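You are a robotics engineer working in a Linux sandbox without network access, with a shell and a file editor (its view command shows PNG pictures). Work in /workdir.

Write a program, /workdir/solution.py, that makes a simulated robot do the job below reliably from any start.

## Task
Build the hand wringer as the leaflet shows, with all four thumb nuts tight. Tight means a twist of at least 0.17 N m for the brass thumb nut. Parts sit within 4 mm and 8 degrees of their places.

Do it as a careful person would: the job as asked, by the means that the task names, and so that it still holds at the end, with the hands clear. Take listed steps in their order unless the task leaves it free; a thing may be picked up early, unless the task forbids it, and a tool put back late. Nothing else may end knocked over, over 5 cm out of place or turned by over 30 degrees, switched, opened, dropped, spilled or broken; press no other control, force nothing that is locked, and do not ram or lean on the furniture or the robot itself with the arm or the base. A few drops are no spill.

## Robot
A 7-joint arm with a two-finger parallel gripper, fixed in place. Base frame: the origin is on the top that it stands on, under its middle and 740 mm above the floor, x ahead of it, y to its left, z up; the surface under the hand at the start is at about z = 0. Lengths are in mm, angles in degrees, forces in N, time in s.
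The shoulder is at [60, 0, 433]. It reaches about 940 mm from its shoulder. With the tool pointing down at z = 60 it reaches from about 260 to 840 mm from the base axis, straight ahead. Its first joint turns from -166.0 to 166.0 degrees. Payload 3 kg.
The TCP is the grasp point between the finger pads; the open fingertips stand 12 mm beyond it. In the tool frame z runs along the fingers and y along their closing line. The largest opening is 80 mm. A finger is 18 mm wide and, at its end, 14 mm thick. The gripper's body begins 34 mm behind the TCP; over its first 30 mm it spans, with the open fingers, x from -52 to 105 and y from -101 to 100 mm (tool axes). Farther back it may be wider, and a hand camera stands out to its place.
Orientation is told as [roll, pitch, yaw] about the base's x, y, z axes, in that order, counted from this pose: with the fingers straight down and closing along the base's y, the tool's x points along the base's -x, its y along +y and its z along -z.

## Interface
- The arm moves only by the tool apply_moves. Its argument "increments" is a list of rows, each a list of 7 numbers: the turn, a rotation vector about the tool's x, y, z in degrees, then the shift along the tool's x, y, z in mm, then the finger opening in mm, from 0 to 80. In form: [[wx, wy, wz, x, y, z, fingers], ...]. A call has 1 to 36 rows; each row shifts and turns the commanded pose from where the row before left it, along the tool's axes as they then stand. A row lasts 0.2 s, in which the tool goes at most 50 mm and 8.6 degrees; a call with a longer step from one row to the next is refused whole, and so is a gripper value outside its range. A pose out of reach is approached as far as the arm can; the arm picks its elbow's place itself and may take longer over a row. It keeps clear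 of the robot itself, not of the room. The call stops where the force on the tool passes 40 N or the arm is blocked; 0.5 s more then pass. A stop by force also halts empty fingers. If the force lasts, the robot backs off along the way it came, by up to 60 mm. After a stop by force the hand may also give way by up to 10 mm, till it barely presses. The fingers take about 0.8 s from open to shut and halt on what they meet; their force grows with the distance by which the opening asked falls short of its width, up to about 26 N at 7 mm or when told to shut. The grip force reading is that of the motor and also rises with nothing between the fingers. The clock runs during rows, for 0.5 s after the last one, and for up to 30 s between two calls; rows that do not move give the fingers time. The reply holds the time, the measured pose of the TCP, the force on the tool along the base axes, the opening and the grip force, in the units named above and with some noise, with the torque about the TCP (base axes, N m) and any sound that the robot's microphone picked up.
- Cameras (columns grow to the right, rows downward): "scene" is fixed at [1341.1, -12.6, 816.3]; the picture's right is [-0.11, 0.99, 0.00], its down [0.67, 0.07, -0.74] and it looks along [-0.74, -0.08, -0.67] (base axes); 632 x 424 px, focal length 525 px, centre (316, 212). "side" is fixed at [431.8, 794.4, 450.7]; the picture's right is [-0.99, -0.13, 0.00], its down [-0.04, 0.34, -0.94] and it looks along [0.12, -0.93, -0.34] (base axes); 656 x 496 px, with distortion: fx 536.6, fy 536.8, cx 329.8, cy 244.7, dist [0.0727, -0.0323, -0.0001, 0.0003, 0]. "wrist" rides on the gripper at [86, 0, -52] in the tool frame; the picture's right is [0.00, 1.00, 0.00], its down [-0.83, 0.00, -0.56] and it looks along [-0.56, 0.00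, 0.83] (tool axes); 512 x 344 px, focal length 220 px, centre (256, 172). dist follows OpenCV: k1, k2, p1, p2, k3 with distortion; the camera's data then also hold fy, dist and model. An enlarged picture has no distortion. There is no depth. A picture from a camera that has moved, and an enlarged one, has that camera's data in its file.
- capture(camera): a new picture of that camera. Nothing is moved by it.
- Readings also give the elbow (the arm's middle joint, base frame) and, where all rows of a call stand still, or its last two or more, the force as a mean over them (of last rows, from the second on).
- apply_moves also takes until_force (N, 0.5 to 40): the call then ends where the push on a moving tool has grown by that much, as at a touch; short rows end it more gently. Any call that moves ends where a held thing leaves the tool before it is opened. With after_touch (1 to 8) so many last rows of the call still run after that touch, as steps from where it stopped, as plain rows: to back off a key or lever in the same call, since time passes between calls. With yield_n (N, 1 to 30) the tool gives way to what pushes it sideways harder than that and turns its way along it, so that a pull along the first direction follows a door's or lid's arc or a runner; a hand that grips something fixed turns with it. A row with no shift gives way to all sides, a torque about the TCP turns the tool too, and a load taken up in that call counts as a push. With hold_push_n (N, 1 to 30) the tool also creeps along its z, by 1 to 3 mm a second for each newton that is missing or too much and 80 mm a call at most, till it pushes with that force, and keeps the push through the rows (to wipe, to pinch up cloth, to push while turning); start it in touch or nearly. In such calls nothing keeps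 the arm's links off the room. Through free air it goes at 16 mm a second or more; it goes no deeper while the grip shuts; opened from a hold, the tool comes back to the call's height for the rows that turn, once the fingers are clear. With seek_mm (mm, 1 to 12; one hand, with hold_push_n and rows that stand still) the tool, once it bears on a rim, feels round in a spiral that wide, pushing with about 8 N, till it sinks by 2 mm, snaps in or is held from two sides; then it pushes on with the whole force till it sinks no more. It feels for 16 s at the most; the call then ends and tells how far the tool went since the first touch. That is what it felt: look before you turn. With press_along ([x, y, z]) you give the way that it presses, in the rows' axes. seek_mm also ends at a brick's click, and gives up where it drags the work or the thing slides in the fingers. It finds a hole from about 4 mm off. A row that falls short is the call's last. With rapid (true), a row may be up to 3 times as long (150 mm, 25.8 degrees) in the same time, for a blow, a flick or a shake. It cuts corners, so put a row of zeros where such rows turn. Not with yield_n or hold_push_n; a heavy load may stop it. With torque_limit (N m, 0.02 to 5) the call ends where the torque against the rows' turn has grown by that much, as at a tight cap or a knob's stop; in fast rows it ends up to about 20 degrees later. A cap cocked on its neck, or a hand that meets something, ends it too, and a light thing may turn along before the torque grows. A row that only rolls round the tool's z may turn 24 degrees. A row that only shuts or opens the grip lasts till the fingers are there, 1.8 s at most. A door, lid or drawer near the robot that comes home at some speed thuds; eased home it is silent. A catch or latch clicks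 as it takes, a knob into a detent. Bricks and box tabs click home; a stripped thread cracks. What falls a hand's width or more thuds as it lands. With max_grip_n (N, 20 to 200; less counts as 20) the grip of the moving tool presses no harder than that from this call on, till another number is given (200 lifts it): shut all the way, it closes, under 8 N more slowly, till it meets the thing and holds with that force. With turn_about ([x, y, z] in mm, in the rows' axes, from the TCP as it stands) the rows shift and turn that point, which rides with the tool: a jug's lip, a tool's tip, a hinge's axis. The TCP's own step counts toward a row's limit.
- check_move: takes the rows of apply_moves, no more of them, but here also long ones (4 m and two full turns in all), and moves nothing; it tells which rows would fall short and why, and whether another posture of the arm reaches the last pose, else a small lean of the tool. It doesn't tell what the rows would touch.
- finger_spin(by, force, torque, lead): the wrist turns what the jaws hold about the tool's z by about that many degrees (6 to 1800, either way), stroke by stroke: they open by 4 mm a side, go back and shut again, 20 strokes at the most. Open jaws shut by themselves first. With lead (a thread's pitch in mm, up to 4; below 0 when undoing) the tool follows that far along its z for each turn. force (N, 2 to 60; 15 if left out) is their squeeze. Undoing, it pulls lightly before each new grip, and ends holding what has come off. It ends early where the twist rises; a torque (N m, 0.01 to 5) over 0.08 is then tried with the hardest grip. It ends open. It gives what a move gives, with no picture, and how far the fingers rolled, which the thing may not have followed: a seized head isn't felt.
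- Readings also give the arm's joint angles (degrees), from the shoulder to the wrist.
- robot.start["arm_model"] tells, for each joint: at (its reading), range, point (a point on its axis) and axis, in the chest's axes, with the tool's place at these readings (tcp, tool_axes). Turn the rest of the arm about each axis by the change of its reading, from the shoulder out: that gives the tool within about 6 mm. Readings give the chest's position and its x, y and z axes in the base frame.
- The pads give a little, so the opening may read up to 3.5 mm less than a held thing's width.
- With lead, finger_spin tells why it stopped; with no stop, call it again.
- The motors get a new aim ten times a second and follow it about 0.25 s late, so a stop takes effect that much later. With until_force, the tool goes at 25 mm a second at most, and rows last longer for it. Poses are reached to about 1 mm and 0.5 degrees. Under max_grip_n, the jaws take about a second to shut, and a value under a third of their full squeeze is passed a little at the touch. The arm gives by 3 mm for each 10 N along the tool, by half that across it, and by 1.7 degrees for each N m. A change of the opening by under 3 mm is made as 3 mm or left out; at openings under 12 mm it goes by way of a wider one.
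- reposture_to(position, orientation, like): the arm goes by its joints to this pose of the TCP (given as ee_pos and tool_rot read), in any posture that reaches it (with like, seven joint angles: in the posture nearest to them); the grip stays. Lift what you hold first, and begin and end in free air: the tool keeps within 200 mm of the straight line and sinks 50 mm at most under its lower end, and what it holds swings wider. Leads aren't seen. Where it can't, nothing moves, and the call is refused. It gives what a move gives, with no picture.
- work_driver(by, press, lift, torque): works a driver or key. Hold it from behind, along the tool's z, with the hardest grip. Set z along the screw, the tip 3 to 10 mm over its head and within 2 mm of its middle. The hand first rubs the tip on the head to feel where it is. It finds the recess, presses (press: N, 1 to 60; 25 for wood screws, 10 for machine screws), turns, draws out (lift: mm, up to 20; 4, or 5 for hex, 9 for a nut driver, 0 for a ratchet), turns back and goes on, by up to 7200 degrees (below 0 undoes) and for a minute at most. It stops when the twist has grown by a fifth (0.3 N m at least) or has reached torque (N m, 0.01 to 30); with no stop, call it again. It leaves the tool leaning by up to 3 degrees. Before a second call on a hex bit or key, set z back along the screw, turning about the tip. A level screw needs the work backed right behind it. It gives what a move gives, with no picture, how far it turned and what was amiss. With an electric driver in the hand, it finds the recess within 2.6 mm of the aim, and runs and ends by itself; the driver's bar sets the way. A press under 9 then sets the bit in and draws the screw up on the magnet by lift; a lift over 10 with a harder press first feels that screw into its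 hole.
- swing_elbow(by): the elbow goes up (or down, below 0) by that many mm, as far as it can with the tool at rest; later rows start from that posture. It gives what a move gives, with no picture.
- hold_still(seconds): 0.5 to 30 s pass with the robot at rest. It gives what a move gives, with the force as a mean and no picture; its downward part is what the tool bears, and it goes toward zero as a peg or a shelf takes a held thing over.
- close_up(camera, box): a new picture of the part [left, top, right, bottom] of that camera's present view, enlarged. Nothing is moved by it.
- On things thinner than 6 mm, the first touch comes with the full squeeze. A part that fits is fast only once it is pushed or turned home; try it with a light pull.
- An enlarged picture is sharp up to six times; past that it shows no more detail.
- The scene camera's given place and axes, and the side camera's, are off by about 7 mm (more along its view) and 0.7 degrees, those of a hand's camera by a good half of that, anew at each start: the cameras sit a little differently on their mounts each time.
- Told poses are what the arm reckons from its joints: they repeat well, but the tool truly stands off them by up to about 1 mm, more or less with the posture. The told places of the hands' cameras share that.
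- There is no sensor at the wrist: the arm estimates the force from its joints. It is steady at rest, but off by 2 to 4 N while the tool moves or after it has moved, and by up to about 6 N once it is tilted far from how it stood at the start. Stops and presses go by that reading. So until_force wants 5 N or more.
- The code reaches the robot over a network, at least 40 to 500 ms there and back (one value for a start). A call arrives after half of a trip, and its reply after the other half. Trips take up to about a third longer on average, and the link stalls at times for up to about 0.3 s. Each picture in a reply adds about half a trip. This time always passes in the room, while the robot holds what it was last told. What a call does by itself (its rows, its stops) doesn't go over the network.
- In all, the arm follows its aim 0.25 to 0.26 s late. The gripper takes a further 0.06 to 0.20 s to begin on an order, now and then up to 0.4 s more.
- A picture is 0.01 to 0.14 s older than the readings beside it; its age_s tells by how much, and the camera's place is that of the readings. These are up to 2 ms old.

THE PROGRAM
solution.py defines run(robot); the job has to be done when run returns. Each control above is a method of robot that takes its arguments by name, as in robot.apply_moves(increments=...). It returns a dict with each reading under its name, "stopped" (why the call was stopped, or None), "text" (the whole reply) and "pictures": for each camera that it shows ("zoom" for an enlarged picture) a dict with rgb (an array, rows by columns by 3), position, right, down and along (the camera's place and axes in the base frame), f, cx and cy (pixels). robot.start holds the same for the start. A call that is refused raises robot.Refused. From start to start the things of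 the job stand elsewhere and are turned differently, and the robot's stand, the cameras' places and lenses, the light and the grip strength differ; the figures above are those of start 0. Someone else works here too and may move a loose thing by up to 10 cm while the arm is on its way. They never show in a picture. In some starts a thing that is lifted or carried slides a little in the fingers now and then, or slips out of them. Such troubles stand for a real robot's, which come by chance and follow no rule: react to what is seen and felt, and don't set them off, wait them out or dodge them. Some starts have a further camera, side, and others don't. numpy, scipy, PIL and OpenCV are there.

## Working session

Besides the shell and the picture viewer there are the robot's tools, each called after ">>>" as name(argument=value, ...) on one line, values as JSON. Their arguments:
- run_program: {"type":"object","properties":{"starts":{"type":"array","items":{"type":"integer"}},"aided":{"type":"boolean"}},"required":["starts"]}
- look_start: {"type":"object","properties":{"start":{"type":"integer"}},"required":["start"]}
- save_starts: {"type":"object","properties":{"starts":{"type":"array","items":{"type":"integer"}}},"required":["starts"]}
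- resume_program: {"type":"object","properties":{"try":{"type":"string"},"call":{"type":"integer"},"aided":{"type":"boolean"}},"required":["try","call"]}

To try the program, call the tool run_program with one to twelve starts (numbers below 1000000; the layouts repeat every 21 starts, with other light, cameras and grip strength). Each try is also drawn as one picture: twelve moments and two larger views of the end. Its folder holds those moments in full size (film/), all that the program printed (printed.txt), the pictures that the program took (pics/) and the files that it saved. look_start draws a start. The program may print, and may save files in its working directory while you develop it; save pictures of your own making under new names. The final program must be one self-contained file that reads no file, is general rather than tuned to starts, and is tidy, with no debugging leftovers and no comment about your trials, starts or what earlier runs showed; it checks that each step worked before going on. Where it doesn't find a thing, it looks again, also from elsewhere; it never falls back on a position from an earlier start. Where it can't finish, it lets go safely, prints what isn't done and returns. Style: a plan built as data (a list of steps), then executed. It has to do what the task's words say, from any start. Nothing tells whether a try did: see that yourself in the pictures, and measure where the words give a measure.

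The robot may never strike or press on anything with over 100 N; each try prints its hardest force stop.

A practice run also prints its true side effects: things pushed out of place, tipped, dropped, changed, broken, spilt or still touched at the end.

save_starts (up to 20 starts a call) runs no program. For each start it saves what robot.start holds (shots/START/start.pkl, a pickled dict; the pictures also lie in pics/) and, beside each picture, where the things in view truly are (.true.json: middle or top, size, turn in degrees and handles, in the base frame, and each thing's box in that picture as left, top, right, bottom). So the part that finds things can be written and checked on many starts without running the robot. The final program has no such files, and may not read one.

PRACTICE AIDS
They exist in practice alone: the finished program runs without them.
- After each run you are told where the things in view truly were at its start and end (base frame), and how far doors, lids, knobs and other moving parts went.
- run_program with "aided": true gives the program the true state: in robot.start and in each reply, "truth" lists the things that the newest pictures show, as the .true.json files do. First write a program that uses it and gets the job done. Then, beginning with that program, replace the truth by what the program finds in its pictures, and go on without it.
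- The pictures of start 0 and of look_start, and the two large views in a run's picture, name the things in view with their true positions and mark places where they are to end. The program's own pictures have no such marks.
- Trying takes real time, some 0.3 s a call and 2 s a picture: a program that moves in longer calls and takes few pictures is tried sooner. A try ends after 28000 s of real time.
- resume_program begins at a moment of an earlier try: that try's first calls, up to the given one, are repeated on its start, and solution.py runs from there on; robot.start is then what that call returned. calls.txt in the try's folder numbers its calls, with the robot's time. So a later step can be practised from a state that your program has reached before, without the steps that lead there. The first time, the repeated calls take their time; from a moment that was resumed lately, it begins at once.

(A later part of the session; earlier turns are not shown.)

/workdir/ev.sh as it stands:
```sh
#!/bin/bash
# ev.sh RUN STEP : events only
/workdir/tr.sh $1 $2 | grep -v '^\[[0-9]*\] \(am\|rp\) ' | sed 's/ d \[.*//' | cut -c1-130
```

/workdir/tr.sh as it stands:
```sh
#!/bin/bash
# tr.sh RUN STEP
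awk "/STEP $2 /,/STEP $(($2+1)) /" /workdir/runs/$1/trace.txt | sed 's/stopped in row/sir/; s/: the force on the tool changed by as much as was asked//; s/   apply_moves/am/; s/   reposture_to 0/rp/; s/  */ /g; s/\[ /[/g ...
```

```bash
cd /workdir; ./ev.sh 067_start132 6 | head -80; ls runs/067_start132
```

```text
[291] STEP 6 upper block at (112, 0) real 476
[291] in_the_way upper block
[295] fit 117 upper block pic 77 score 0.59 at [274.37 93.42 0.6 ] yaw -4.6
[309] fit 118 upper block pic 78 score 0.83 at [333.18 91.43 0.18] yaw 1.0
[314] SETBACK the upper block has slipped out of the jaws
[319] fit 119 thumb nut pic 80 score 0.88 at [395.72 137.64 0.26] yaw -0.0
[328] examine 120 upper block 3 score 0.79 [345. 107.3 11.9] up [-1. 0. -0.] 17s
[328] truth upper block [345.0, 108.0, 11.0] tilt 90
[332] fit 121 upper block pic 84 score 0.68 at [355.23 105.04 11.72] yaw 141.8
[351] examine 122 upper block 3 score 0.76 [362.6 90.6 11.7] up [-1. 0. 0.] 17s
[351] truth upper block [364.0, 91.0, 11.0] tilt 90
[355] fit 123 thumb nut pic 89 score 0.90 at [395.8 137.6 0.21] yaw -0.0
[356] fit 124 upper block pic 90 score 0.81 at [352.45 90.25 11.09] yaw 144.6
[360] fit 125 upper block pic 91 score 0.67 at [352.33 90.29 11.63] yaw -164.9
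[369] SETBACK the upper block has slipped out of the jaws
[374] fit 126 thumb nut pic 93 score 0.89 at [395.79 137.76 0.29] yaw -0.0
[383] examine 127 upper block 3 score 0.14 [397.5 126.9 12.7] up [-0.56 0. 0.83] 24s
[392] examine 128 upper block 3 score 0.40 [381.7 -66.5 14.6] up [-1. 0.02 -0.03] 29s
[403] examine 129 upper block 3 score 0.20 [357.6 -100.1 11.6] up [-0.48 0.01 -0.88] 20s
[412] examine 130 upper block 3 score 0.35 [385.6 -90.6 69.2] up [-0.11 0.01 -0.99] 26s
[421] examine 131 upper block 3 score 0.25 [382.3 -110.6 32.1] up [-0.5 0.87 -0.01] 22s
[432] examine 132 upper block 3 score 0.24 [357.9 -97.1 12.1] up [-1. -0.1 0.03] 14s
[445] examine upper block nothing at [771.04 193.08 10.54]
[454] examine 133 upper block 3 score 0.31 [800. -9.3 14.9] up [-1. 0.01 -0.08] 13s
[463] examine upper block nothing at [881.65 243.86 7.01]
[477] examine 134 upper block 3 score 0.21 [279.2 16. 18.1] up [0.05 1. -0.04] 14s
[477] truth rubber buffer [281.0, 24.0, 8.0] tilt 0
[488] examine 135 upper block 3 score 0.16 [325.2 -41.7 13.9] up [-1. 0. -0.06] 15s
[488] truth cheek yoke [317.0, -29.0, 5.0] tilt 0
[497] examine 136 upper block 3 score 0.20 [366.2 -112.8 18.6] up [-0.87 -0.49 -0. ] 14s
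[506] examine 137 upper block 3 score 0.34 [407.1 -86.1 99.4] up [0.05 1. 0.05] 17s
[509] SETBACK the camera can't be brought there
[509] SETBACK the camera can't be brought there
[512] SETBACK the camera can't be brought there
[519] SETBACK the camera can't be brought there
[519] examine 138 upper block 2 score 0.28 [342.4 -285.3 19.4] up [-0.83 -0.55 0.01] 9s
[528] examine 139 upper block 3 score 0.25 [798.1 -9.5 16. ] up [-1. -0.03 -0.02] 14s
[538] SETBACK the camera can't be brought there
[538] examine 140 upper block 2 score 0.24 [316.6 -201.6 20. ] up [-0.88 -0.46 -0.08] 10s
[541] SETBACK the camera can't be brought there
[555] examine 141 upper block 3 score 0.17 [329.8 -182.3 16.2] up [-0.86 -0. -0.51] 21s
[561] SETBACK the camera can't be brought there
[561] examine 142 upper block 2 score 0.18 [265.8 -180.7 11.9] up [-0.51 0. 0.86] 12s
[567] SETBACK the camera can't be brought there
[567] examine 143 upper block 2 score 0.17 [318.6 -192.9 15.9] up [-0.48 -0.01 -0.88] 13s
[567] truth cheek yoke [308.0, -193.0, 5.0] tilt 0
[574] SETBACK the camera can't be brought there
[574] examine 144 upper block 2 score 0.17 [489.7 -300.9 18. ] up [-0.75 -0.42 0.51] 14s
[582] SETBACK the camera can't be brought there
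[582] examine 145 upper block 2 score 0.26 [516.9 -298.9 14.2] up [-0.65 -0.01 0.76] 14s
[594] examine 146 upper block 3 score 0.15 [470.9 42.3 13.4] up [-0.49 -0.01 0.87] 24s
[604] examine 147 upper block 3 score 0.31 [633.1 -85.4 66.4] up [-0.06 0.87 0.5 ] 24s
[613] examine 148 upper block 3 score 0.27 [770.8 -141.2 14.9] up [-1. -0.04 -0.04] 17s
[622] examine 149 upper block 3 score 0.24 [848.6 -17.5 17.4] up [-0.86 0.51 0.01] 15s
[634] examine upper block nothing at [440.6 206.83 7.67]
[646] examine 150 upper block 3 score 0.23 [610.4 -158.3 16.1] up [-1. 0.02 -0.05] 16s
[656] examine 151 upper block 3 score 0.20 [779.1 -150.5 17. ] up [-0.88 0.48 -0.02] 13s
[670] examine 152 upper block 3 score 0.23 [408.7 -172.7 12.5] up [-0.9 0.01 -0.43] 16s
[680] examine 153 upper block 3 score 0.21 [451. -162.1 10.4] up [-1. 0. -0.04] 14s
[689] examine 154 upper block 3 score 0.17 [551.1 -157.5 10.6] up [-1. 0.03 0.04] 15s
[692] SETBACK the camera can't be brought there
[704] examine 155 upper block 3 score 0.24 [534.9 93. 19.1] up [0.06 0.89 0.46] 12s
[713] examine 156 upper block 3 score 0.19 [582.8 3.8 12.3] up [-0.89 0.04 -0.45] 13s
[724] examine 157 upper block 3 score 0.22 [376. -126.9 17.2] up [-1. -0.05 -0.08] 21s
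[733] examine 158 upper block 3 score 0.19 [427.6 -108.4 22.9] up [-0.86 -0.51 -0.02] 22s
[742] examine 159 upper block 3 score 0.14 [606.8 87.2 18.8] up [-0.78 0.45 0.44] 17s
[751] examine 160 upper block 3 score 0.22 [609.9 12.2 17.3] up [-0.91 -0.07 0.4 ] 18s
[760] examine 161 upper block 3 score 0.21 [630.6 80.3 12.6] up [-0.88 -0.01 -0.48] 18s
[769] examine 162 upper block 3 score 0.13 [664.2 17.5 23.8] up [-0.78 -0.39 0.49] 16s
[778] examine 163 upper block 3 score 0.20 [685.8 19.5 10.3] up [-0.84 0. -0.55] 17s
[786] SETBACK the camera can't be brought there
[786] examine 164 upper block 2 score 0.22 [342.2 -286.4 21.3] up [0.01 0.85 0.53] 11s
[793] SETBACK the camera can't be brought there
[793] examine upper block nothing at [563.87 -298.21 8.23]
[806] examine 165 upper block 3 score 0.19 [415.2 -162.3 12.8] up [-0.9 0. -0.44] 21s
[818] examine 166 upper block 3 score 0.20 [330.8 -34.6 21.2] up [-0.47 0.88 -0.02] 19s
[818] truth cheek yoke [317.0, -29.0, 5.0] tilt 0
[828] examine 167 upper block 3 score 0.22 [595.2 -162.6 15.7] up [-0.92 -0.01 0.39] 20s
[828] SETBACK the camera can't be brought there
[842] examine 168 upper block 3 score 0.22 [387.8 -75.7 31.7] up [-0.36 -0.78 -0.51] 16s
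calls.txt
exam120_328.pkl
exam122_351.pkl
exam127_383.pkl
exam128_392.pkl
exam129_403.pkl
exam130_412.pkl
exam131_421.pkl
exam132_432.pkl
exam133_445.pkl
exam133_454.pkl
exam134_463.pkl
exam134_477.pkl
exam135_488.pkl
exam136_497.pkl
exam137_506.pkl
exam138_519.pkl
exam139_528.pkl
exam140_538.pkl
exam141_555.pkl
exam142_561.pkl
exam143_567.pkl
exam144_574.pkl
exam145_582.pkl
exam146_594.pkl
exam147_604.pkl
exam148_613.pkl
exam149_622.pkl
exam150_634.pkl
exam150_646.pkl
exam151_656.pkl
exam152_670.pkl
exam153_680.pkl
exam154_689.pkl
exam155_704.pkl
exam156_713.pkl
exam157_724.pkl
exam158_733.pkl
exam159_742.pkl
exam160_751.pkl
exam161_760.pkl
exam162_769.pkl
exam163_778.pkl
exam164_786.pkl
exam165_793.pkl
exam165_806.pkl
exam166_818.pkl
exam167_828.pkl
exam168_842.pkl
exam169_852.pkl
exam170_861.pkl
exam171_872.pkl
exam172_885.pkl
exam173_895.pkl
exam174_904.pkl
exam175_913.pkl
exam175_925.pkl
exam176_934.pkl
exam177_943.pkl
exam178_958.pkl
exam179_972.pkl
exam180_984.pkl
exam187_1010.pkl
exam188_1019.pkl
exam189_1029.pkl
exam190_1038.pkl
exam191_1047.pkl
exam192_1056.pkl
exam193_1068.pkl
exam194_1079.pkl
exam195_1092.pkl
exam196_1103.pkl
exam197_1112.pkl
exam198_1121.pkl
exam199_1130.pkl
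exam200_1139.pkl
exam201_1148.pkl
exam202_1161.pkl
exam203_1176.pkl
exam204_1190.pkl
exam205_1199.pkl
exam206_1208.pkl
exam207_1217.pkl
exam208_1226.pkl
exam209_1237.pkl
exam210_1246.pkl
exam211_1255.pkl
exam211_1264.pkl
exam211_1273.pkl
exam212_1282.pkl
exam212_1291.pkl
exam212_1297.pkl
exam212_1309.pkl
exam213_1318.pkl
exam214_1328.pkl
exam215_1337.pkl
exam216_1346.pkl
exam217_1356.pkl
exam218_1363.pkl
exam219_1372.pkl
exam220_1381.pkl
exam221_1394.pkl
exam222_1404.pkl
exam223_1413.pkl
exam224_1424.pkl
exam225_1433.pkl
exam226_1440.pkl
exam227_1451.pkl
exam228_1460.pkl
exam229_1469.pkl
exam230_1481.pkl
exam231_1490.pkl
exam232_1503.pkl
exam233_1511.pkl
exam234_1524.pkl
exam235_1534.pkl
exam236_1543.pkl
exam237_1550.pkl
exam238_1557.pkl
exam239_1563.pkl
exam240_1576.pkl
exam241_1585.pkl
exam242_1595.pkl
exam243_1614.pkl
exam244_1624.pkl
exam245_1635.pkl
exam246_1644.pkl
exam247_1656.pkl
exam247_1665.pkl
exam247_1674.pkl
exam247_1684.pkl
exam247_1697.pkl
exam248_1708.pkl
exam249_1717.pkl
exam250_1726.pkl
exam251_1736.pkl
exam252_1745.pkl
exam253_1755.pkl
exam254_1762.pkl
exam255_1774.pkl
exam256_1783.pkl
exam257_1798.pkl
exam258_1805.pkl
exam259_1814.pkl
exam260_1828.pkl
exam261_1839.pkl
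exam262_1849.pkl
exam269_1876.pkl
exam270_1886.pkl
exam271_1895.pkl
exam272_1904.pkl
exam273_1913.pkl
exam274_1920.pkl
exam275_1929.pkl
exam276_1938.pkl
exam277_1947.pkl
exam278_1959.pkl
exam279_1968.pkl
exam280_1979.pkl
exam281_1992.pkl
exam282_2002.pkl
exam283_2014.pkl
exam284_2023.pkl
exam284_2036.pkl
exam285_2045.pkl
exam286_2052.pkl
exam287_2061.pkl
exam288_2070.pkl
exam289_2079.pkl
exam290_2088.pkl
exam291_2097.pkl
exam292_2110.pkl
exam293_2120.pkl
exam294_2129.pkl
exam295_2138.pkl
exam295_2153.pkl
exam296_2162.pkl
exam297_2169.pkl
exam298_2178.pkl
exam299_2185.pkl
exam300_2195.pkl
exam301_2217.pkl
exam302_2230.pkl
exam303_2240.pkl
exam304_2249.pkl
exam305_2258.pkl
exam306_2266.pkl
exam307_2273.pkl
exam308_2312.pkl
exam308_2324.pkl
exam309_2333.pkl
exam310_2342.pkl
exam311_2354.pkl
exam312_2373.pkl
exam313_2382.pkl
exam314_2392.pkl
exam315_2401.pkl
exam316_2410.pkl
exam317_2420.pkl
exam318_2428.pkl
exam319_2434.pkl
exam320_2446.pkl
exam321_2455.pkl
exam322_2469.pkl
exam323_2478.pkl
exam324_2488.pkl
exam325_2498.pkl
exam326_2507.pkl
exam327_2518.pkl
exam328_2527.pkl
exam329_2537.pkl
exam330_2547.pkl
exam331_2556.pkl
exam332_2565.pkl
exam333_2581.pkl
exam334_2590.pkl
exam335_2599.pkl
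exam336_2608.pkl
exam337_2619.pkl
exam338_2626.pkl
exam339_2633.pkl
exam340_2640.pkl
exam341_2653.pkl
exam350_2680.pkl
exam351_2689.pkl
exam352_2698.pkl
exam353_2707.pkl
exam354_2714.pkl
exam355_2723.pkl
exam356_2736.pkl
exam357_2746.pkl
exam358_2755.pkl
exam359_2765.pkl
exam360_2772.pkl
exam361_2781.pkl
exam362_2794.pkl
exam363_2802.pkl
exam364_2811.pkl
exam365_2820.pkl
exam366_2832.pkl
exam367_2843.pkl
exam368_2852.pkl
exam369_2861.pkl
exam370_2868.pkl
exam371_2875.pkl
exam372_2885.pkl
exam373_2899.pkl
exam374_2910.pkl
exam375_2921.pkl
exam376_2930.pkl
exam377_2943.pkl
exam378_2955.pkl
exam379_2966.pkl
exam380_2976.pkl
exam381_2990.pkl
exam382_2999.pkl
exam383_3010.pkl
exam383_3019.pkl
exam384_3028.pkl
exam384_3037.pkl
exam385_3049.pkl
exam386_3058.pkl
exam387_3068.pkl
exam388_3079.pkl
exam389_3093.pkl
exam390_3103.pkl
exam391_3109.pkl
exam392_3118.pkl
exam393_3130.pkl
exam394_3139.pkl
exam395_3148.pkl
exam396_3157.pkl
exam397_3166.pkl
exam398_3178.pkl
exam399_3190.pkl
exam400_3205.pkl
film
film.png
fits
log.pkl
pics
printed.txt
solution.py
state0.pkl
state1.pkl
state2.pkl
state3.pkl
state4.pkl
state5.pkl
state6.pkl
stateR1684.pkl
stateR1849.pkl
stateR2360.pkl
stateR2455.pkl
stateR2653.pkl
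stateR291.pkl
stateR3205.pkl
stateR71.pkl
stateR958.pkl
stateR984.pkl
trace.txt
truths.pkl
```

```bash
cd /workdir; ./tr.sh 067_start132 6 | awk -F'[][]' '$2>=291 && $2<=374' | cut -c1-170
```

```text
[291] STEP 6 upper block at (112, 0) real 476
[291] in_the_way upper block
[292] am 1 t443 [638.7 -76.3 220.1] [-0.1 20.1 21.6] F [-0.8 -0.1 -0.5] w 35.0 g 0.0 q [-5 32 0 104 -10 63 -21] 
[293] rp t446 [276.2 126. 78. ] [-0.1 30.1 84.4] F [0.4 1.6 -0.3] w 35.0 g 0.1 q [34 24 1 158 -54 29 4] 
[295] fit 117 upper block pic 77 score 0.59 at [274.37 93.42 0.6 ] yaw -4.6 d [0.99 -0.2 0.6 ] [0.02 -0.01 0.88] 0.2s
[296] am 3 t448 [276.2 112.7 55.1] [-0.1 30.2 85.4] F [-0.2 2.2 -0.2] w 35.0 g 0.1 q [35 29 -3 156 -61 26 8] 
[297] am 8 10.0 t450 [274.7 93.5 21.5] [-0.1 30.2 85.4] F [0. 1.8 0.7] w 35.0 g 0.0 q [37 38 -8 153 -70 21 16] 
[298] am 1 t451 [274.7 93.5 21.5] [-0.1 30.2 85.4] F [0.2 1.8 0.7] w 21.7 g 35.6 q [37 38 -8 153 -70 21 16] 
[299] am 7 25 t453 [274.4 92.7 51.3] [-0.1 30.2 85.4] F [-1.1 0.8 -1.7] w 21.7 g 36.2 q [35 30 -7 157 -66 24 11] 
[300] rp t454 [333.6 91.6 51.3] [-0.1 30. 91. ] F [-2.3 1.6 -0.6] w 21.7 g 36.1 q [23 31 0 151 -71 29 4] 
[301] am 10 7 t457 [333.7 91.5 27.8] [-0.1 30. 91. ] F [-1.2 2.2 0.8] w 21.7 g 36.5 q [24 36 -1 148 -74 28 8] 
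[302] am 8 7 t459 [333.8 91.1 21.5] [-0.1 30.1 91. ] F [-1.7 1.8 4.7] w 21.7 g 36.2 q [24 38 -2 147 -75 28 8] 
[303] am 1 t460 [333.7 91.1 21.5] [0. 30. 91.] F [-1.6 1.8 0.6] w 27.6 g 0.1 q [24 38 -2 147 -75 28 8] 
[304] am 5 15 t462 [334. 99.8 38.1] [0. 30. 91.] F [-0.8 2.1 -2. ] w 27.6 g 0.0 q [24 34 0 149 -71 29 5] 
[305] am 3 t463 [333.5 121.4 77.5] [-0.1 30. 91. ] F [-0.7 0.9 -1.1] w 27.6 g 0.1 q [23 26 5 152 -62 33 -2] 
[306] am 1 t464 [333.6 121.3 77.1] [0. 30. 91.] F [-0.8 0.8 -1. ] w 34.6 g 0.1 q [23 26 5 152 -62 33 -2] 
[307] rp t467 [333.9 90.9 83.3] [0.2 -0.1 91. ] F [-1.6 1.8 0.7] w 34.6 g 0.1 q [19 25 -1 168 -3 -13 -70] 
[309] fit 118 upper block pic 78 score 0.83 at [333.18 91.43 0.18] yaw 1.0 d [-0.27 0.03 0.18] [0.12 0.03 -0.1 ] 0.4s
[310] am 3 t469 [333.3 91.4 57.3] [0.3 0.1 91. ] F [-1.4 1. 0.4] w 34.6 g 0.1 q [19 32 -2 165 -3 -17 -70] 
[311] am 8 10.0 t471 [333.5 91.3 18.7] [0.2 0.1 91. ] F [-0.2 0. 0.8] w 34.6 g 0.1 q [20 42 -2 161 -3 -22 -70] 
[312] am 1 t472 [333.5 91.3 18.8] [0.2 0. 91. ] F [-0.2 -0.1 0.9] w 22.0 g 36.2 q [20 42 -2 161 -3 -22 -70] 
[313] am 7 25 t474 [332.8 91.5 48.8] [0.2 0. 91. ] F [0.5 0.5 -0.2] w 22.0 g 36.0 q [20 35 -2 164 -3 -19 -70] 
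[314] am 12 t476 [356.4 98.8 151. ] [0.2 0.1 91. ] F [-0.7 0.3 -0.6] w 0.0 g 28.6 q [15 7 2 170 -4 4 -70] sir 8: the held thing left the tool 
[314] SETBACK the upper block has slipped out of the jaws
[315] am 6 15 t478 [356. 98.5 176.1] [0.2 0.1 91. ] F [-0.1 1.3 0.5] w 0.0 g 28.0 q [14 0 5 171 0 10 -73] 
[316] rp t480 [355.4 70.7 269.9] [0.1 19.9 76.9] F [-0.3 1.3 -1.3] w 0.0 g 28.4 q [20 -19 1 165 -22 48 -40] 
[319] fit 119 thumb nut pic 80 score 0.88 at [395.72 137.64 0.26] yaw -0.0 d [-0.15 -0.07 0.26] [0.01 -0.01 -0.01] 0.2s
[320] rp t485 [389.8 93.9 146. ] [-0.2 -0.2 170. ] F [0.1 1. 1.4] w 0.0 g 28.1 q [12 11 3 164 -4 5 -152] 
[323] rp t488 [361.4 181. 130. ] [-0.1 -15.1 -99.8] F [-0.7 -0.3 0.7] w 0.0 g 28.1 q [28 16 3 154 -32 23 -199] 
[326] rp t494 [344. 109.2 153.1] [-0.1 19.9 80.2] F [0. 2.2 -1.3] w 0.0 g 27.6 q [26 7 -3 162 -38 27 -21] 
[328] examine 120 upper block 3 score 0.79 [345. 107.3 11.9] up [-1. 0. -0.] 17s
[328] truth upper block [345.0, 108.0, 11.0] tilt 90
[329] am 1 t510 [344. 109.2 153. ] [-0.1 19.9 79.8] F [-0.1 2.2 -1. ] w 31.8 g 0.0 q [26 7 -3 162 -38 27 -21] 
[330] rp t512 [344.9 107.6 79.9] [0.1 0.1 77.2] F [-0.2 0.8 1.9] w 31.8 g 0.0 q [21 26 -1 165 -2 -12 -55] 
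[332] fit 121 upper block pic 84 score 0.68 at [355.23 105.04 11.72] yaw 141.8 d [-0.32 -0.09 -0.2 ] [0.12 -0.03 -0.01] 0.1s
[333] am 3 t514 [345.5 107.6 53.8] [0.1 0.2 77.2] F [-0.6 0.9 1.3] w 31.8 g 0.0 q [22 33 -1 163 -2 -15 -55] 
[334] am 8 10.0 t516 [345.5 107.5 14.9] [0.1 0.2 77.2] F [0.2 -0.7 1.3] w 31.8 g 0.0 q [22 42 -1 158 -2 -20 -55] 
[335] am 1 t518 [345.5 107.5 14.9] [0. 0.2 77.2] F [0.3 -0.7 1.5] w 21.0 g 36.2 q [22 42 -1 158 -2 -20 -55] 
[336] am 7 25 t519 [345.3 107.4 44.1] [0.1 0.2 77.2] F [0.7 0.7 -0.5] w 21.0 g 35.7 q [22 35 -1 162 -2 -17 -54] 
[337] rp t524 [363.8 91.6 45.1] [0. -0.1 -88.8] F [0.1 1. 0. ] w 21.0 g 35.5 q [16 35 2 160 6 -15 101] 
[338] am 10 7 t526 [363.6 91.6 20.9] [0.1 -0.1 -88.7] F [-0.7 0.4 -0.1] w 21.0 g 36.5 q [15 41 3 157 6 -18 100] 
[339] am 8 7 t529 [363.8 91.5 15.1] [0.1 0. -88.7] F [-0.3 0.2 4.3] w 21.0 g 36.4 q [15 42 3 156 6 -19 100] 
[340] am 1 t530 [363.6 91.4 13.9] [0. 0. -88.7] F [0.1 1. 1.3] w 24.8 g 0.0 q [15 42 3 156 6 -19 100] 
[341] am 5 15 t531 [363.7 91.5 34.3] [0.1 0. -88.7] F [0.1 -0.4 -2. ] w 24.8 g 0.2 q [15 38 3 159 6 -17 100] 
[342] am 4 t532 [362.6 91.2 79.2] [0.1 0. -88.7] F [-0.2 -0.1 -0.7] w 24.8 g 0.1 q [16 27 3 164 7 -10 100] 
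[343] rp t539 [394. 59.3 148.1] [-0.2 0.1 137. ] F [-1.9 0.3 0.1] w 24.8 g 0.1 q [10 10 0 165 0 5 -127] 
[346] rp t542 [419.1 147.5 131.5] [0.1 -15. -132.9] F [-0.5 0.1 -1.4] w 24.8 g 0.1 q [20 19 3 147 -15 29 -190] 
[349] rp t548 [365. 97.5 154.4] [0.1 19.9 46.9] F [-0.1 1.2 -1.1] w 24.8 g 0.1 q [20 9 0 157 -17 33 -12] 
[351] examine 122 upper block 3 score 0.76 [362.6 90.6 11.7] up [-1. 0. 0.] 17s
[351] truth upper block [364.0, 91.0, 11.0] tilt 90
[352] rp t564 [315.5 77. 269.6] [-0.1 20. 48.4] F [0.1 1. -1.7] w 24.8 g 0.0 q [21 -22 1 167 -11 54 -19] 
[355] fit 123 thumb nut pic 89 score 0.90 at [395.8 137.6 0.21] yaw -0.0 d [0.07 -0.04 0.21] [0.01 -0.03 -0.01] 0.2s
[356] fit 124 upper block pic 90 score 0.81 at [352.45 90.25 11.09] yaw 144.6 d [0.31 -0.13 0.08] [-0.03 0.01 0.01] 0.2s
[357] am 1 t567 [315.8 77.1 269.5] [-0.1 20.1 48.4] F [0.1 1. -1.7] w 45.8 g 0.1 q [21 -22 1 167 -11 54 -19] 
[358] rp t570 [413.4 91.9 70.7] [-0.2 51.1 1. ] F [-0.1 -0.2 -1.6] w 45.8 g 0.1 q [12 42 0 120 8 68 3] 
[360] fit 125 upper block pic 91 score 0.67 at [352.33 90.29 11.63] yaw -164.9 d [-0.23 0.04 -0.12] [0.05 0.12 -0.03] 0.1s
[361] am 3 t572 [393.2 91.1 53.5] [-0.2 51. 1.1] F [0.2 0.4 -2.4] w 45.8 g 0.1 q [12 43 0 123 9 65 3] 
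[362] am 8 10.0 t575 [362.2 90.3 29.4] [-0.2 51.1 1.1] F [-0.4 -0.2 -2.4] w 45.8 g 0.1 q [12 45 0 127 10 59 2] 
[363] am 1 t576 [362.2 90.3 29.3] [-0.2 51. 1.1] F [-0.4 -0.2 -2.1] w 33.2 g 36.2 q [12 45 0 127 10 59 2] 
[364] am 6 25 t578 [362.1 90.5 59.5] [-0.2 51. 1.1] F [0.1 -0.1 -2.9] w 33.2 g 35.3 q [12 40 0 129 10 61 3] 
[366] am 4 t579 [365.4 93. 73.8] [16.4 47.4 23.5] F [-0.7 -0.5 -4.3] w 33.2 g 36.2 q [9 37 3 131 7 61 -10] 
[367] am 4 t580 [368.6 94.9 88.2] [27.9 39.6 41.3] F [-0.6 0.3 -2.5] w 33.2 g 36.3 q [6 34 6 133 5 59 -23] 
[368] am 4 t582 [371.2 96.4 102.3] [35.3 30.7 55.9] F [-1.4 -0.2 -2.9] w 33.2 g 35.9 q [3 31 9 135 4 59 -36] 
[369] am 4 t583 [372.9 98.3 116.6] [39.3 20.6 68.7] F [-1.1 -0.4 -2.4] w 0.0 g 26.1 q [0 28 12 137 2 58 -50] sir 4: the held thing left the tool 
[369] SETBACK the upper block has slipped out of the jaws
[370] am 6 15 t585 [372.9 98.1 141.9] [39.3 20.7 68.6] F [-1.6 0.7 -3.1] w 0.0 g 26.4 q [0 24 13 138 3 62 -50] 
[371] rp t587 [340.8 89. 269.7] [-0.1 19.9 16.9] F [0.6 0.2 -2.3] w 0.0 g 26.3 q [17 -16 0 160 0 55 0] 
[374] fit 126 thumb nut pic 93 score 0.89 at [395.79 137.76 0.29] yaw -0.0 d [0. 0.16 0.29] [0.01 -0.02 -0.01] 0.1s
```

```bash
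cd /workdir; ./tr.sh 067_start127 0 | tail -32 | cut -c1-190; grep -h "inspect drip" runs/06[0-7]*/trace.txt | sed 's/.*inspect drip tray//' | tr '\n' ' '
```

```text
[72] am 1 t112 [508.2 340.9 136.9] [0. -0.1 -1.6] F [-0.2 0.5 1.5] w 68.2 g 0.0 q [38 32 0 123 0 25 38] 
[73] rp t114 [127.5 362.7 131.4] [0.2 19.9 97.6] F [-0.8 -0.4 0. ] w 68.2 g 0.1 q [78 18 2 147 -11 34 -7] 
[75] fit 55 drip tray pic 36 score 0.91 at [131.94 322.27 0.57] yaw -82.6 d [0.38 -0.92 0.57] [-0. -0. -0.06] 0.2s
[75] fit 56 drip tray pic 36 score 0.91 at [131.94 322.29 0.72] yaw -82.6 d [-0.02 -0. 0.15] [-0. -0.01 0. ] 0.2s
[76] am 5 t118 [129.1 347. 86.4] [0.2 19.9 97.4] F [0.4 1.4 1.6] w 68.2 g 0.0 q [79 26 0 147 -14 27 -5] 
[77] am 15 10.0 t121 [131.6 322.2 18.9] [0.2 19.9 97.4] F [-0.6 0.2 0.4] w 68.2 g 0.0 q [80 38 -3 146 -17 16 -2] 
[78] am 1 t123 [131.9 322.1 19. ] [0.2 19.9 97.4] F [-0.4 0.6 0.1] w 55.0 g 44.5 q [80 38 -3 146 -17 16 -2] 
[79] am 7 25 t125 [131.6 321.6 49.2] [0.2 19.9 97.4] F [-1.1 1.7 -2.7] w 55.0 g 43.7 q [79 32 -2 149 -17 19 -3] 
[80] am 12 t128 [131.1 320.4 215.4] [0.3 19.9 97.5] F [-0.4 0. -0.9] w 55.0 g 44.2 q [75 -2 5 156 -8 45 -11] 
[81] rp t131 [523.9 207.1 214.9] [-0.2 20.1 -1.6] F [-1.8 1.1 -0.2] w 55.0 g 43.7 q [21 22 0 121 9 56 17] 
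[82] am 3 t132 [523.3 207.4 183.8] [-0.1 20.1 -1.6] F [0.2 0.5 -0.1] w 55.0 g 43.8 q [21 25 1 121 10 52 16] 
[83] am 6 t134 [524.8 282.8 183.5] [-0.1 20.2 -1.5] F [-0.7 -0.5 0. ] w 55.0 g 44.3 q [26 30 3 114 10 54 23] 
[85] fit 57 drip tray pic 37 score 0.75 at [523.72 282.89 165.2 ] yaw 178.5 d [0.96 -0.72 0.74] [-0.24 -0.25 -0.03] 0.1s
[85] fit 58 drip tray pic 37 score 0.78 at [523.78 282.73 166.26] yaw 178.3 d [0.9 -0.56 1.81] [-0.33 0.71 -0.18] 0.2s
[85] fit 59 drip tray pic 37 score 0.80 at [523.78 282.81 166.11] yaw 178.4 d [0.01 -0.08 -0.16] [-0.03 -0.16 0.06] 0.1s
[86] fit 60 frame pic 38 score 0.65 at [523.16 207.25 0. ] yaw 178.4 d [0.15 0.12 0. ] [-0.06 0.01 -0.02] 1.1s
[87] am 8 t138 [523.1 206.7 181.5] [-0.5 19.8 -1.7] F [0.7 1.9 0.1] w 55.0 g 43.5 q [21 26 1 122 9 52 17] 
[88] am 29 10.0 t145 [521.3 206.3 40. ] [-0.5 19.8 -1.7] F [1. -0.5 -0.4] w 55.0 g 43.7 q [21 45 2 116 10 38 15] 
[90] fit 61 drip tray pic 39 score 0.76 at [520.28 207. 21.66] yaw 178.7 d [0.68 -0.17 0.53] [-0.03 -0.5 0.2 ] 0.1s
[90] fit 62 drip tray pic 39 score 0.79 at [520.41 206.7 22.79] yaw 178.4 d [0.54 0.13 1.66] [0.18 0.38 -0.05] 0.2s
[90] fit 63 drip tray pic 39 score 0.80 at [520.43 206.66 22.89] yaw 178.4 d [-0.01 0.04 0.1 ] [0.11 0.09 -0.02] 0.2s
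[91] fit 64 frame pic 40 score 0.72 at [523.13 207.21 0.36] yaw 178.5 d [0.03 0.05 0.36] [-0.06 0. 0.02] 1.1s
[92] am 1 t148 [521.9 205.9 36.4] [-0.2 19.4 -1.6] F [-1.1 0.7 0.9] w 55.0 g 44.0 q [20 45 2 116 10 37 15] 
[93] am 7 12 t150 [522.6 205.9 32. ] [0. 20.2 -1.5] F [-0.9 0.1 5.6] w 55.0 g 43.8 q [20 46 2 114 10 38 14] 
[94] am 1 t152 [522.3 205.7 31.8] [0. 20.3 -1.5] F [-0.1 0.3 1.8] w 61.1 g 0.1 q [20 46 2 114 10 38 14] 
[95] am 6 15 t153 [521.1 205.2 56.8] [0. 20.3 -1.6] F [-0.1 -1. 0.7] w 61.1 g 0.1 q [20 43 2 117 10 40 15] 
[96] am 10 t156 [519. 204.3 200.5] [0. 20.3 -1.5] F [-0.6 0.4 0.2] w 61.1 g 0.0 q [20 23 2 122 9 54 17] 
[97] rp t157 [529.7 207.2 171.3] [0.3 20. -5.7] F [-0.8 -0.8 0. ] w 61.1 g 0.1 q [20 27 2 120 11 50 19] 
[99] fit 65 frame pic 41 score 0.71 at [523.45 207.55 0.58] yaw 178.5 d [-0.32 -0.35 0.58] [-0.07 0.02 0.02] 0.2s
[100] fit 66 drip tray pic 42 score 0.91 at [520.86 207.1 14.11] yaw 178.5 d [2.58 0.51 -0.47] [-0.02 -1.79 0.03] 0.4s
[100] inspect drip tray [0.91 2.7 1.79]
[100] STEP 1 lower block at (-112, 0) real 266
 [0.91 0.93 0.82]  [0.88 0.76 0.65]  [0.88 0.3  0.66]  [0.88 0.61 0.48]  [0.91 0.8  0.49]  [0.88 0.83 0.7 ]  [0.9  0.21 0.98]  [0.86 0.76 0.51]  [0.89 0.7  0.6 ]  [0.8  0.13 0.93]  [0.88 0.33 1.32]  [0.89 0.32 0.85]  [0.9  0.64 0.31]  [0.92 1.05 0.23]  [0.87 0.71 0.5 ]  [0.91 2.7  1.79]  [0.9  0.39 0.63]  [0.86 0.32 0.79]  [0.91 0.39 0.49]  [0.91 1.25 0.56]  [0.92 0.93 0.35]  [0.89 0.5  0.44]  [0.89 0.86 0.56]  [0.87 0.25 0.85] 
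```

```bash
cd /workdir; cat src/30_vision.py
```

```text
# ---------------------------------------------------------------- fitting shapes to pictures

def in_sight(points, eye, bodies):
    """Which of the points none of the bodies (shapes and their places) hides from the eye."""
    seen = np.ones(len(points), bool)
    for shape, place in bodies:
        into = inverse(place)
        local, local_eye = carry(into, points), carry(into, eye)
        near = seen & ((np.maximum(local, local_eye) > shape.corners[0]) & (np.minimum(local, local_eye) < shape.corners[-1])).all(1)
        if near.any():
            seen[near] = ~shape.hides(local[near], local_eye)
    return seen


class View:
    """A picture and its camera; mount is the correction to the camera's told place.

    table holds the table's hues. fill tells for each pixel how much it looks like what is sought, and covers are
    the bodies that may hide that.
    """

    def __init__(self, picture, mount=np.eye(4)):
        self.rgb = np.asarray(picture["rgb"])
        self.f, self.centre = picture["f"], np.array([picture["cx"], picture["cy"]]) - 0.5
        axes = np.array([picture["right"], picture["down"], picture["along"]], float).T
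        self.told = pose(picture["position"], Rotation.from_matrix(axes).as_matrix())
        self.camera = self.told @ mount
        self.size = np.array(self.rgb.shape[1::-1])
        self.tone = cv2.GaussianBlur(np.sqrt(self.rgb.astype(np.float32) + 6), (0, 0), 0.8)
        self.grain = 1.5 * np.median(np.linalg.norm(self.tone[:, 2:] - self.tone[:, :-2], axis=2)) / 2 + 0.02
        self.table, self.fill, self.covers = None, None, []

    def pixels(self, points):
        """Pixels of points given in the camera's frame."""
        return self.centre + self.f * points[..., :2] / np.maximum(points[..., 2:], 1.0)

    def project(self, points):
        return self.pixels(carry(inverse(self.camera), points))

    def on_level(self, pixels, z):
        """Where the rays through these pixels meet the level z."""
        flat_rays = (np.asarray(pixels, float) - self.centre) / self.f
        rays = np.concatenate([flat_rays, np.ones_like(flat_rays[..., :1])], -1) @ self.camera[:3, :3].T
        return self.camera[:3, 3] + rays * (z - self.camera[2, 3]) / np.minimum(rays[..., 2:], -1e-3)

    def inside(self, pixels, margin=0):
        return ((pixels >= margin) & (pixels <= self.size - 1 - margin)).all(-1)

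    def hues(self):
        """log(red / green), log(green / blue) and log(green) of each pixel."""
        red, green, blue = cv2.split(np.log(cv2.GaussianBlur(self.rgb.astype(np.float32), (0, 0), 0.7) + 8))
        return cv2.merge([red - green, green - blue, green])

    def gauge(self, table, bodies):
        """Finds how light the table, which has about these hues, is round each pixel; the bodies are left out."""
        pixels = np.stack(np.meshgrid(*(np.arange(4, n, 8) for n in self.size)), -1)
        hues, free = self.hues[4::8, 4::8], np.ones(self.rgb.shape[:2], bool)
        for shape, place in bodies:
            free &= ~self.silhouette(shape, place, 3)
        free = free[4::8, 4::8] & (np.abs(hues[..., :2] - table[:2]) < 0.08).all(-1)
        nodes, samples = self.on_level(pixels[1::4, 1::4], 0), self.on_level(pixels[free], 0)
        lights = np.r_[hues[free][:, 2], table[2]]
        near = np.linalg.norm(nodes[..., None, :] - samples, axis=-1) < 100
        order = np.argsort(lights)
        sums = np.concatenate([near, np.full((*near.shape[:2], 1), 12)], -1)[..., order].cumsum(-1)
        light = lights[order][(sums < sums[..., -1:] / 2).sum(-1)].astype(np.float32)
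        self.table = np.dstack(np.broadcast_arrays(*table[:2], cv2.resize(light, self.size.tolist()))).astype(np.float32)

    def likeness(self, colour):
        """How much each pixel looks like a colour, from 0 to 1; brass may also mirror a lamp."""
        (low, high), hues = np.array(colour, np.float32).T, self.hues - self.table
        like = np.clip(0.5 + (np.minimum(hues - low, high - hues) / np.float32([0.06, 0.06, 0.2])).min(2), 0, 1)
        if colour is BRASS:
            like[(self.hues[..., 2] > self.hues[..., 2].max() - 0.05) & (hues[..., 2] > 0.35)] = 1
        return like

    def shows(self, points):
        """Which of the points are in the picture and not covered."""
        return self.inside(self.project(points)) & in_sight(points, self.camera[:3, 3], self.covers)

    def at(self, image, points):
        """The values of an image at the pixels of the points."""
        columns, rows = np.clip(np.round(self.project(points)), 0, self.size - 1).astype(int).T
        return image[rows, columns]

    def sample(self, image, pixels):
        pixels = pixels.astype(np.float32)
        return cv2.remap(image, pixels[..., 0], pixels[..., 1], cv2.INTER_LINEAR, borderMode=cv2.BORDER_REPLICATE)

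    def cover(self, bodies):
        """Names the bodies (shapes and their places) that may hide what is looked for."""
        self.covers = []
        for shape, place in bodies:
            pixels = self.project(carry(place, shape.corners))
            if (pixels.max(0) > 0).all() and (pixels.min(0) < self.size).all():
                self.covers.append((shape, place))

    def outline(self, shape, to_camera, margin=3):
        """The edge points of a shape that are in sight, their pixels and the edges' normals there."""
        eye = inverse(to_camera)[:3, 3]
        points, tangents = shape.edges(eye)
        seen = carry(to_camera, points)
        pixels = self.pixels(seen)
        along = self.pixels(carry(to_camera, points + 0.1 * tangents)) - pixels
        length = np.linalg.norm(along, axis=1)
        keep = self.inside(pixels, margin) & (seen[:, 2] > 20) & (length > 0.02 * self.f / np.abs(seen[:, 2]))
        keep[keep] = ~shape.hides(points[keep], eye)
        keep[keep] = in_sight(carry(self.camera, seen[keep]), self.camera[:3, 3], self.covers)
        along = along[keep] / length[keep, None]
        return points[keep], pixels[keep], np.stack([-along[:, 1], along[:, 0]], 1)

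    def profiles(self, pixels, normals, reach):
        """How sharply the picture changes across each edge point, from -reach to reach pixels beside it."""
        steps = np.arange(-reach - 1, reach + 2)[None, :, None]
        along = np.stack([normals[:, 1], -normals[:, 0]], 1)
        strip = sum(self.sample(self.tone, (pixels + k * along)[:, None] + steps * normals[:, None]) for k in (-1.5, 0, 1.5))
        return np.linalg.norm(strip[:, 2:] - strip[:, :-2], axis=2) / (6 * self.grain)

    def outward(self, shape, to_camera, points, pixels, normals):
        """For the edge points on a shape's silhouette, which way of the normal leads off it (1 or -1); else 0."""
        back, aside = inverse(to_camera), 0.9 * normals / carry(to_camera, points)[:, 2:]
        rays = np.vstack([(pixels - self.centre) / self.f + side * aside for side in SIDES])
        hit = shape.hides(carry(back, 2000 * np.c_[rays, np.ones(len(rays))]), back[:3, 3], 0).reshape(2, -1)
        return hit[0].astype(int) - hit[1]

    def ridges(self, pixels, normals, outward, reach):
        """The candidates for an edge beside each point: their offsets and their weights, from 0 to 1.

        A silhouette edge counts little where the sought colour lies outside it.
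        """
        g = self.profiles(pixels, normals, reach + 3)
        left, middle, right = g[:, 2:-4], g[:, 3:-3], g[:, 4:-2]
        peak = (middle >= left) & (middle > right)
        offsets = np.arange(-reach, reach + 1) + peak * 0.5 * (right - left) / np.maximum(2 * middle - left - right, 1e-6)
        height = np.maximum(middle - 0.7 * np.minimum(g[:, :-6], g[:, 6:]), 0) ** 2
        fill = self.sample(self.fill, pixels[:, None] + np.arange(-reach - 3, reach + 4)[None, :, None] * normals[:, None])
        wrong = np.maximum(outward[:, None] * (fill[:, 6:] - fill[:, :-6]), 0)
        return offsets, peak * height / (height + 4.0) * (1 - 0.95 * wrong)

    def edge_maps(self, scale):
        """For each of eight directions, how much like an edge across it the picture is, shrunk by scale."""
        tone = cv2.resize(self.tone, None, fx=1 / scale, fy=1 / scale, interpolation=cv2.INTER_AREA)
        gx, gy = (cv2.Sobel(tone, cv2.CV_32F, *order, scale=1 / 8) for order in ((1, 0), (0, 1)))
        slopes = np.array([np.linalg.norm(gx * np.cos(a) + gy * np.sin(a), axis=2) for a in np.arange(8) * np.pi / 8])
        square = np.maximum(slopes - 1.5 * np.roll(slopes, 4, 0), 0) ** 2
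        maps = (square / (square + max(0.25, 2 * self.grain / scale) ** 2)).astype(np.float32)
        return np.pad([cv2.GaussianBlur(m, (0, 0), 0.7) for m in maps], ((0, 0), (1, 1), (1, 1)))

    def silhouette(self, shape, place, margin=0):
        """Which pixels the hull of a shape takes up, widened by margin pixels."""
        mask = np.zeros(self.rgb.shape[:2], np.uint8)
        outline = cv2.convexHull(np.clip(self.project(carry(place, shape.hull)), -5000, 5000).astype(np.int32))
        cv2.fillPoly(mask, [outline], 1)
        cv2.polylines(mask, [outline], True, 1, 2 * margin + 1)
        return mask > 0


def grid(spans, step):
    """All shifts up to the spans, step apart."""
    return np.stack(np.meshgrid(*(step * np.arange(-int(s / step), int(s / step) + 1) for s in spans)), -1).reshape(-1, len(spans))


def rater(shape, view, near, shifts, step):
    """A function that tells how well the shape fits a view's edges and colour at a place, moved by each of the shifts."""
    into = inverse(view.camera)
    blur = 0.6 * step * view.f / carry(into, near)[2]
    scale = max(1.0, blur)
    maps = view.edge_maps(scale)
    limit = np.array(maps.shape[:0:-1]) - 1
    moves = (shifts @ into[:3, :3].T).astype(np.float32)[:, None]

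    def rate(place):
        outline = view.outline(shape, into @ place, margin=-len(view.rgb) / 2)
        count = len(outline[0])
        if count < 8:
            return np.zeros(len(shifts))
        points, pixels, normals = (part[np.linspace(0, count - 1, min(count, 140)).astype(int)] for part in outline)
        outward = view.outward(shape, into @ place, points, pixels, normals)
        bins = np.round(np.arctan2(normals[:, 1], normals[:, 0]) * 8 / np.pi).astype(int) % 8
        pixels, core = (view.pixels(carry(into @ place, p).astype(np.float32) + moves) for p in (points, shape.core[:60]))
        cells = np.clip((pixels + 0.5) / scale + 1, 0, limit).astype(int)
        off = outward[:, None] * normals * (1 + blur)
        rim = (view.sample(view.fill, pixels - off) - view.sample(view.fill, pixels + off)).sum(1) / (np.abs(outward).sum() + 5)
        return maps[bins, cells[..., 1], cells[..., 0]].mean(1) + (view.sample(view.fill, core).mean(1) + rim) / 2

    return rate


def search(shape, views, places, shifts, step, keep):
    """The places, each moved by any of the shifts (step mm apart), at which the shape best fits the views."""
    raters, found, best = [rater(shape, view, places[0][:3, 3], shifts, step) for view in views], [], []
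    for place in places:
        scores = sum(rate(place) for rate in raters)
        found += [(scores[k], shifted(place, shifts[k])) for k in np.argsort(scores)[-12:]]
    for _, place in sorted(found, key=lambda pair: -pair[0]):
        if len(best) < keep and all(np.abs(carry(place - other, shape.corners)).max() > 1.6 * step for other in best):
            best.append(place)
    return best


def adjust(shape, views, to_camera, sigma, reach, start=0.0):
    """Finds the parameters x, near 0 as sigma tells, with which the shape lies on the edges in the views.

    to_camera(x, k) gives the shape's pose in the camera of view k; at x = start it is up to reach mm off.
    Returns x and the share of the shape's edges that were found.
    """
    sigma = np.asarray(sigma, float)
    x = np.zeros(len(sigma)) + start
    found = count = 0
    for blur in np.r_[reach / 2 * 0.65 ** np.arange(7), 0, 0]:
        normal, pull = np.diag(1 / sigma ** 2), -x / sigma ** 2
        found = count = 0
        for k, view in enumerate(views):
            into = to_camera(x, k)
            points, pixels, normals = view.outline(shape, into)
            if len(points) < 4:
                continue
            width = np.clip(blur * view.f / carry(into, points)[:, 2], 0.9, 12)
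            outward = view.outward(shape, into, points, pixels, normals)
            offsets, weights = view.ridges(pixels, normals, outward, int(2.5 * width.max()) + 1)
            found += (weights * (np.abs(offsets) < 1.5)).max(1).sum()
            count += len(points)
            weights = weights * np.exp(-0.5 * (offsets / width[:, None]) ** 2)
            total = weights.sum(1)
            miss = (weights * offsets).sum(1) / (total + 1e-6)
            trust = total / (total + 0.3) / (1.0 + width) ** 2
            J = np.stack([((view.pixels(carry(to_camera(x + step, k), points)) - pixels) * normals).sum(1) * 100
                          for step in 0.01 * np.eye(len(x))], 1)
            normal += J.T @ (J * trust[:, None])
            pull += J.T @ (miss * trust)
        x += np.linalg.solve(normal, pull)
    return x, found / (count + 10)
```

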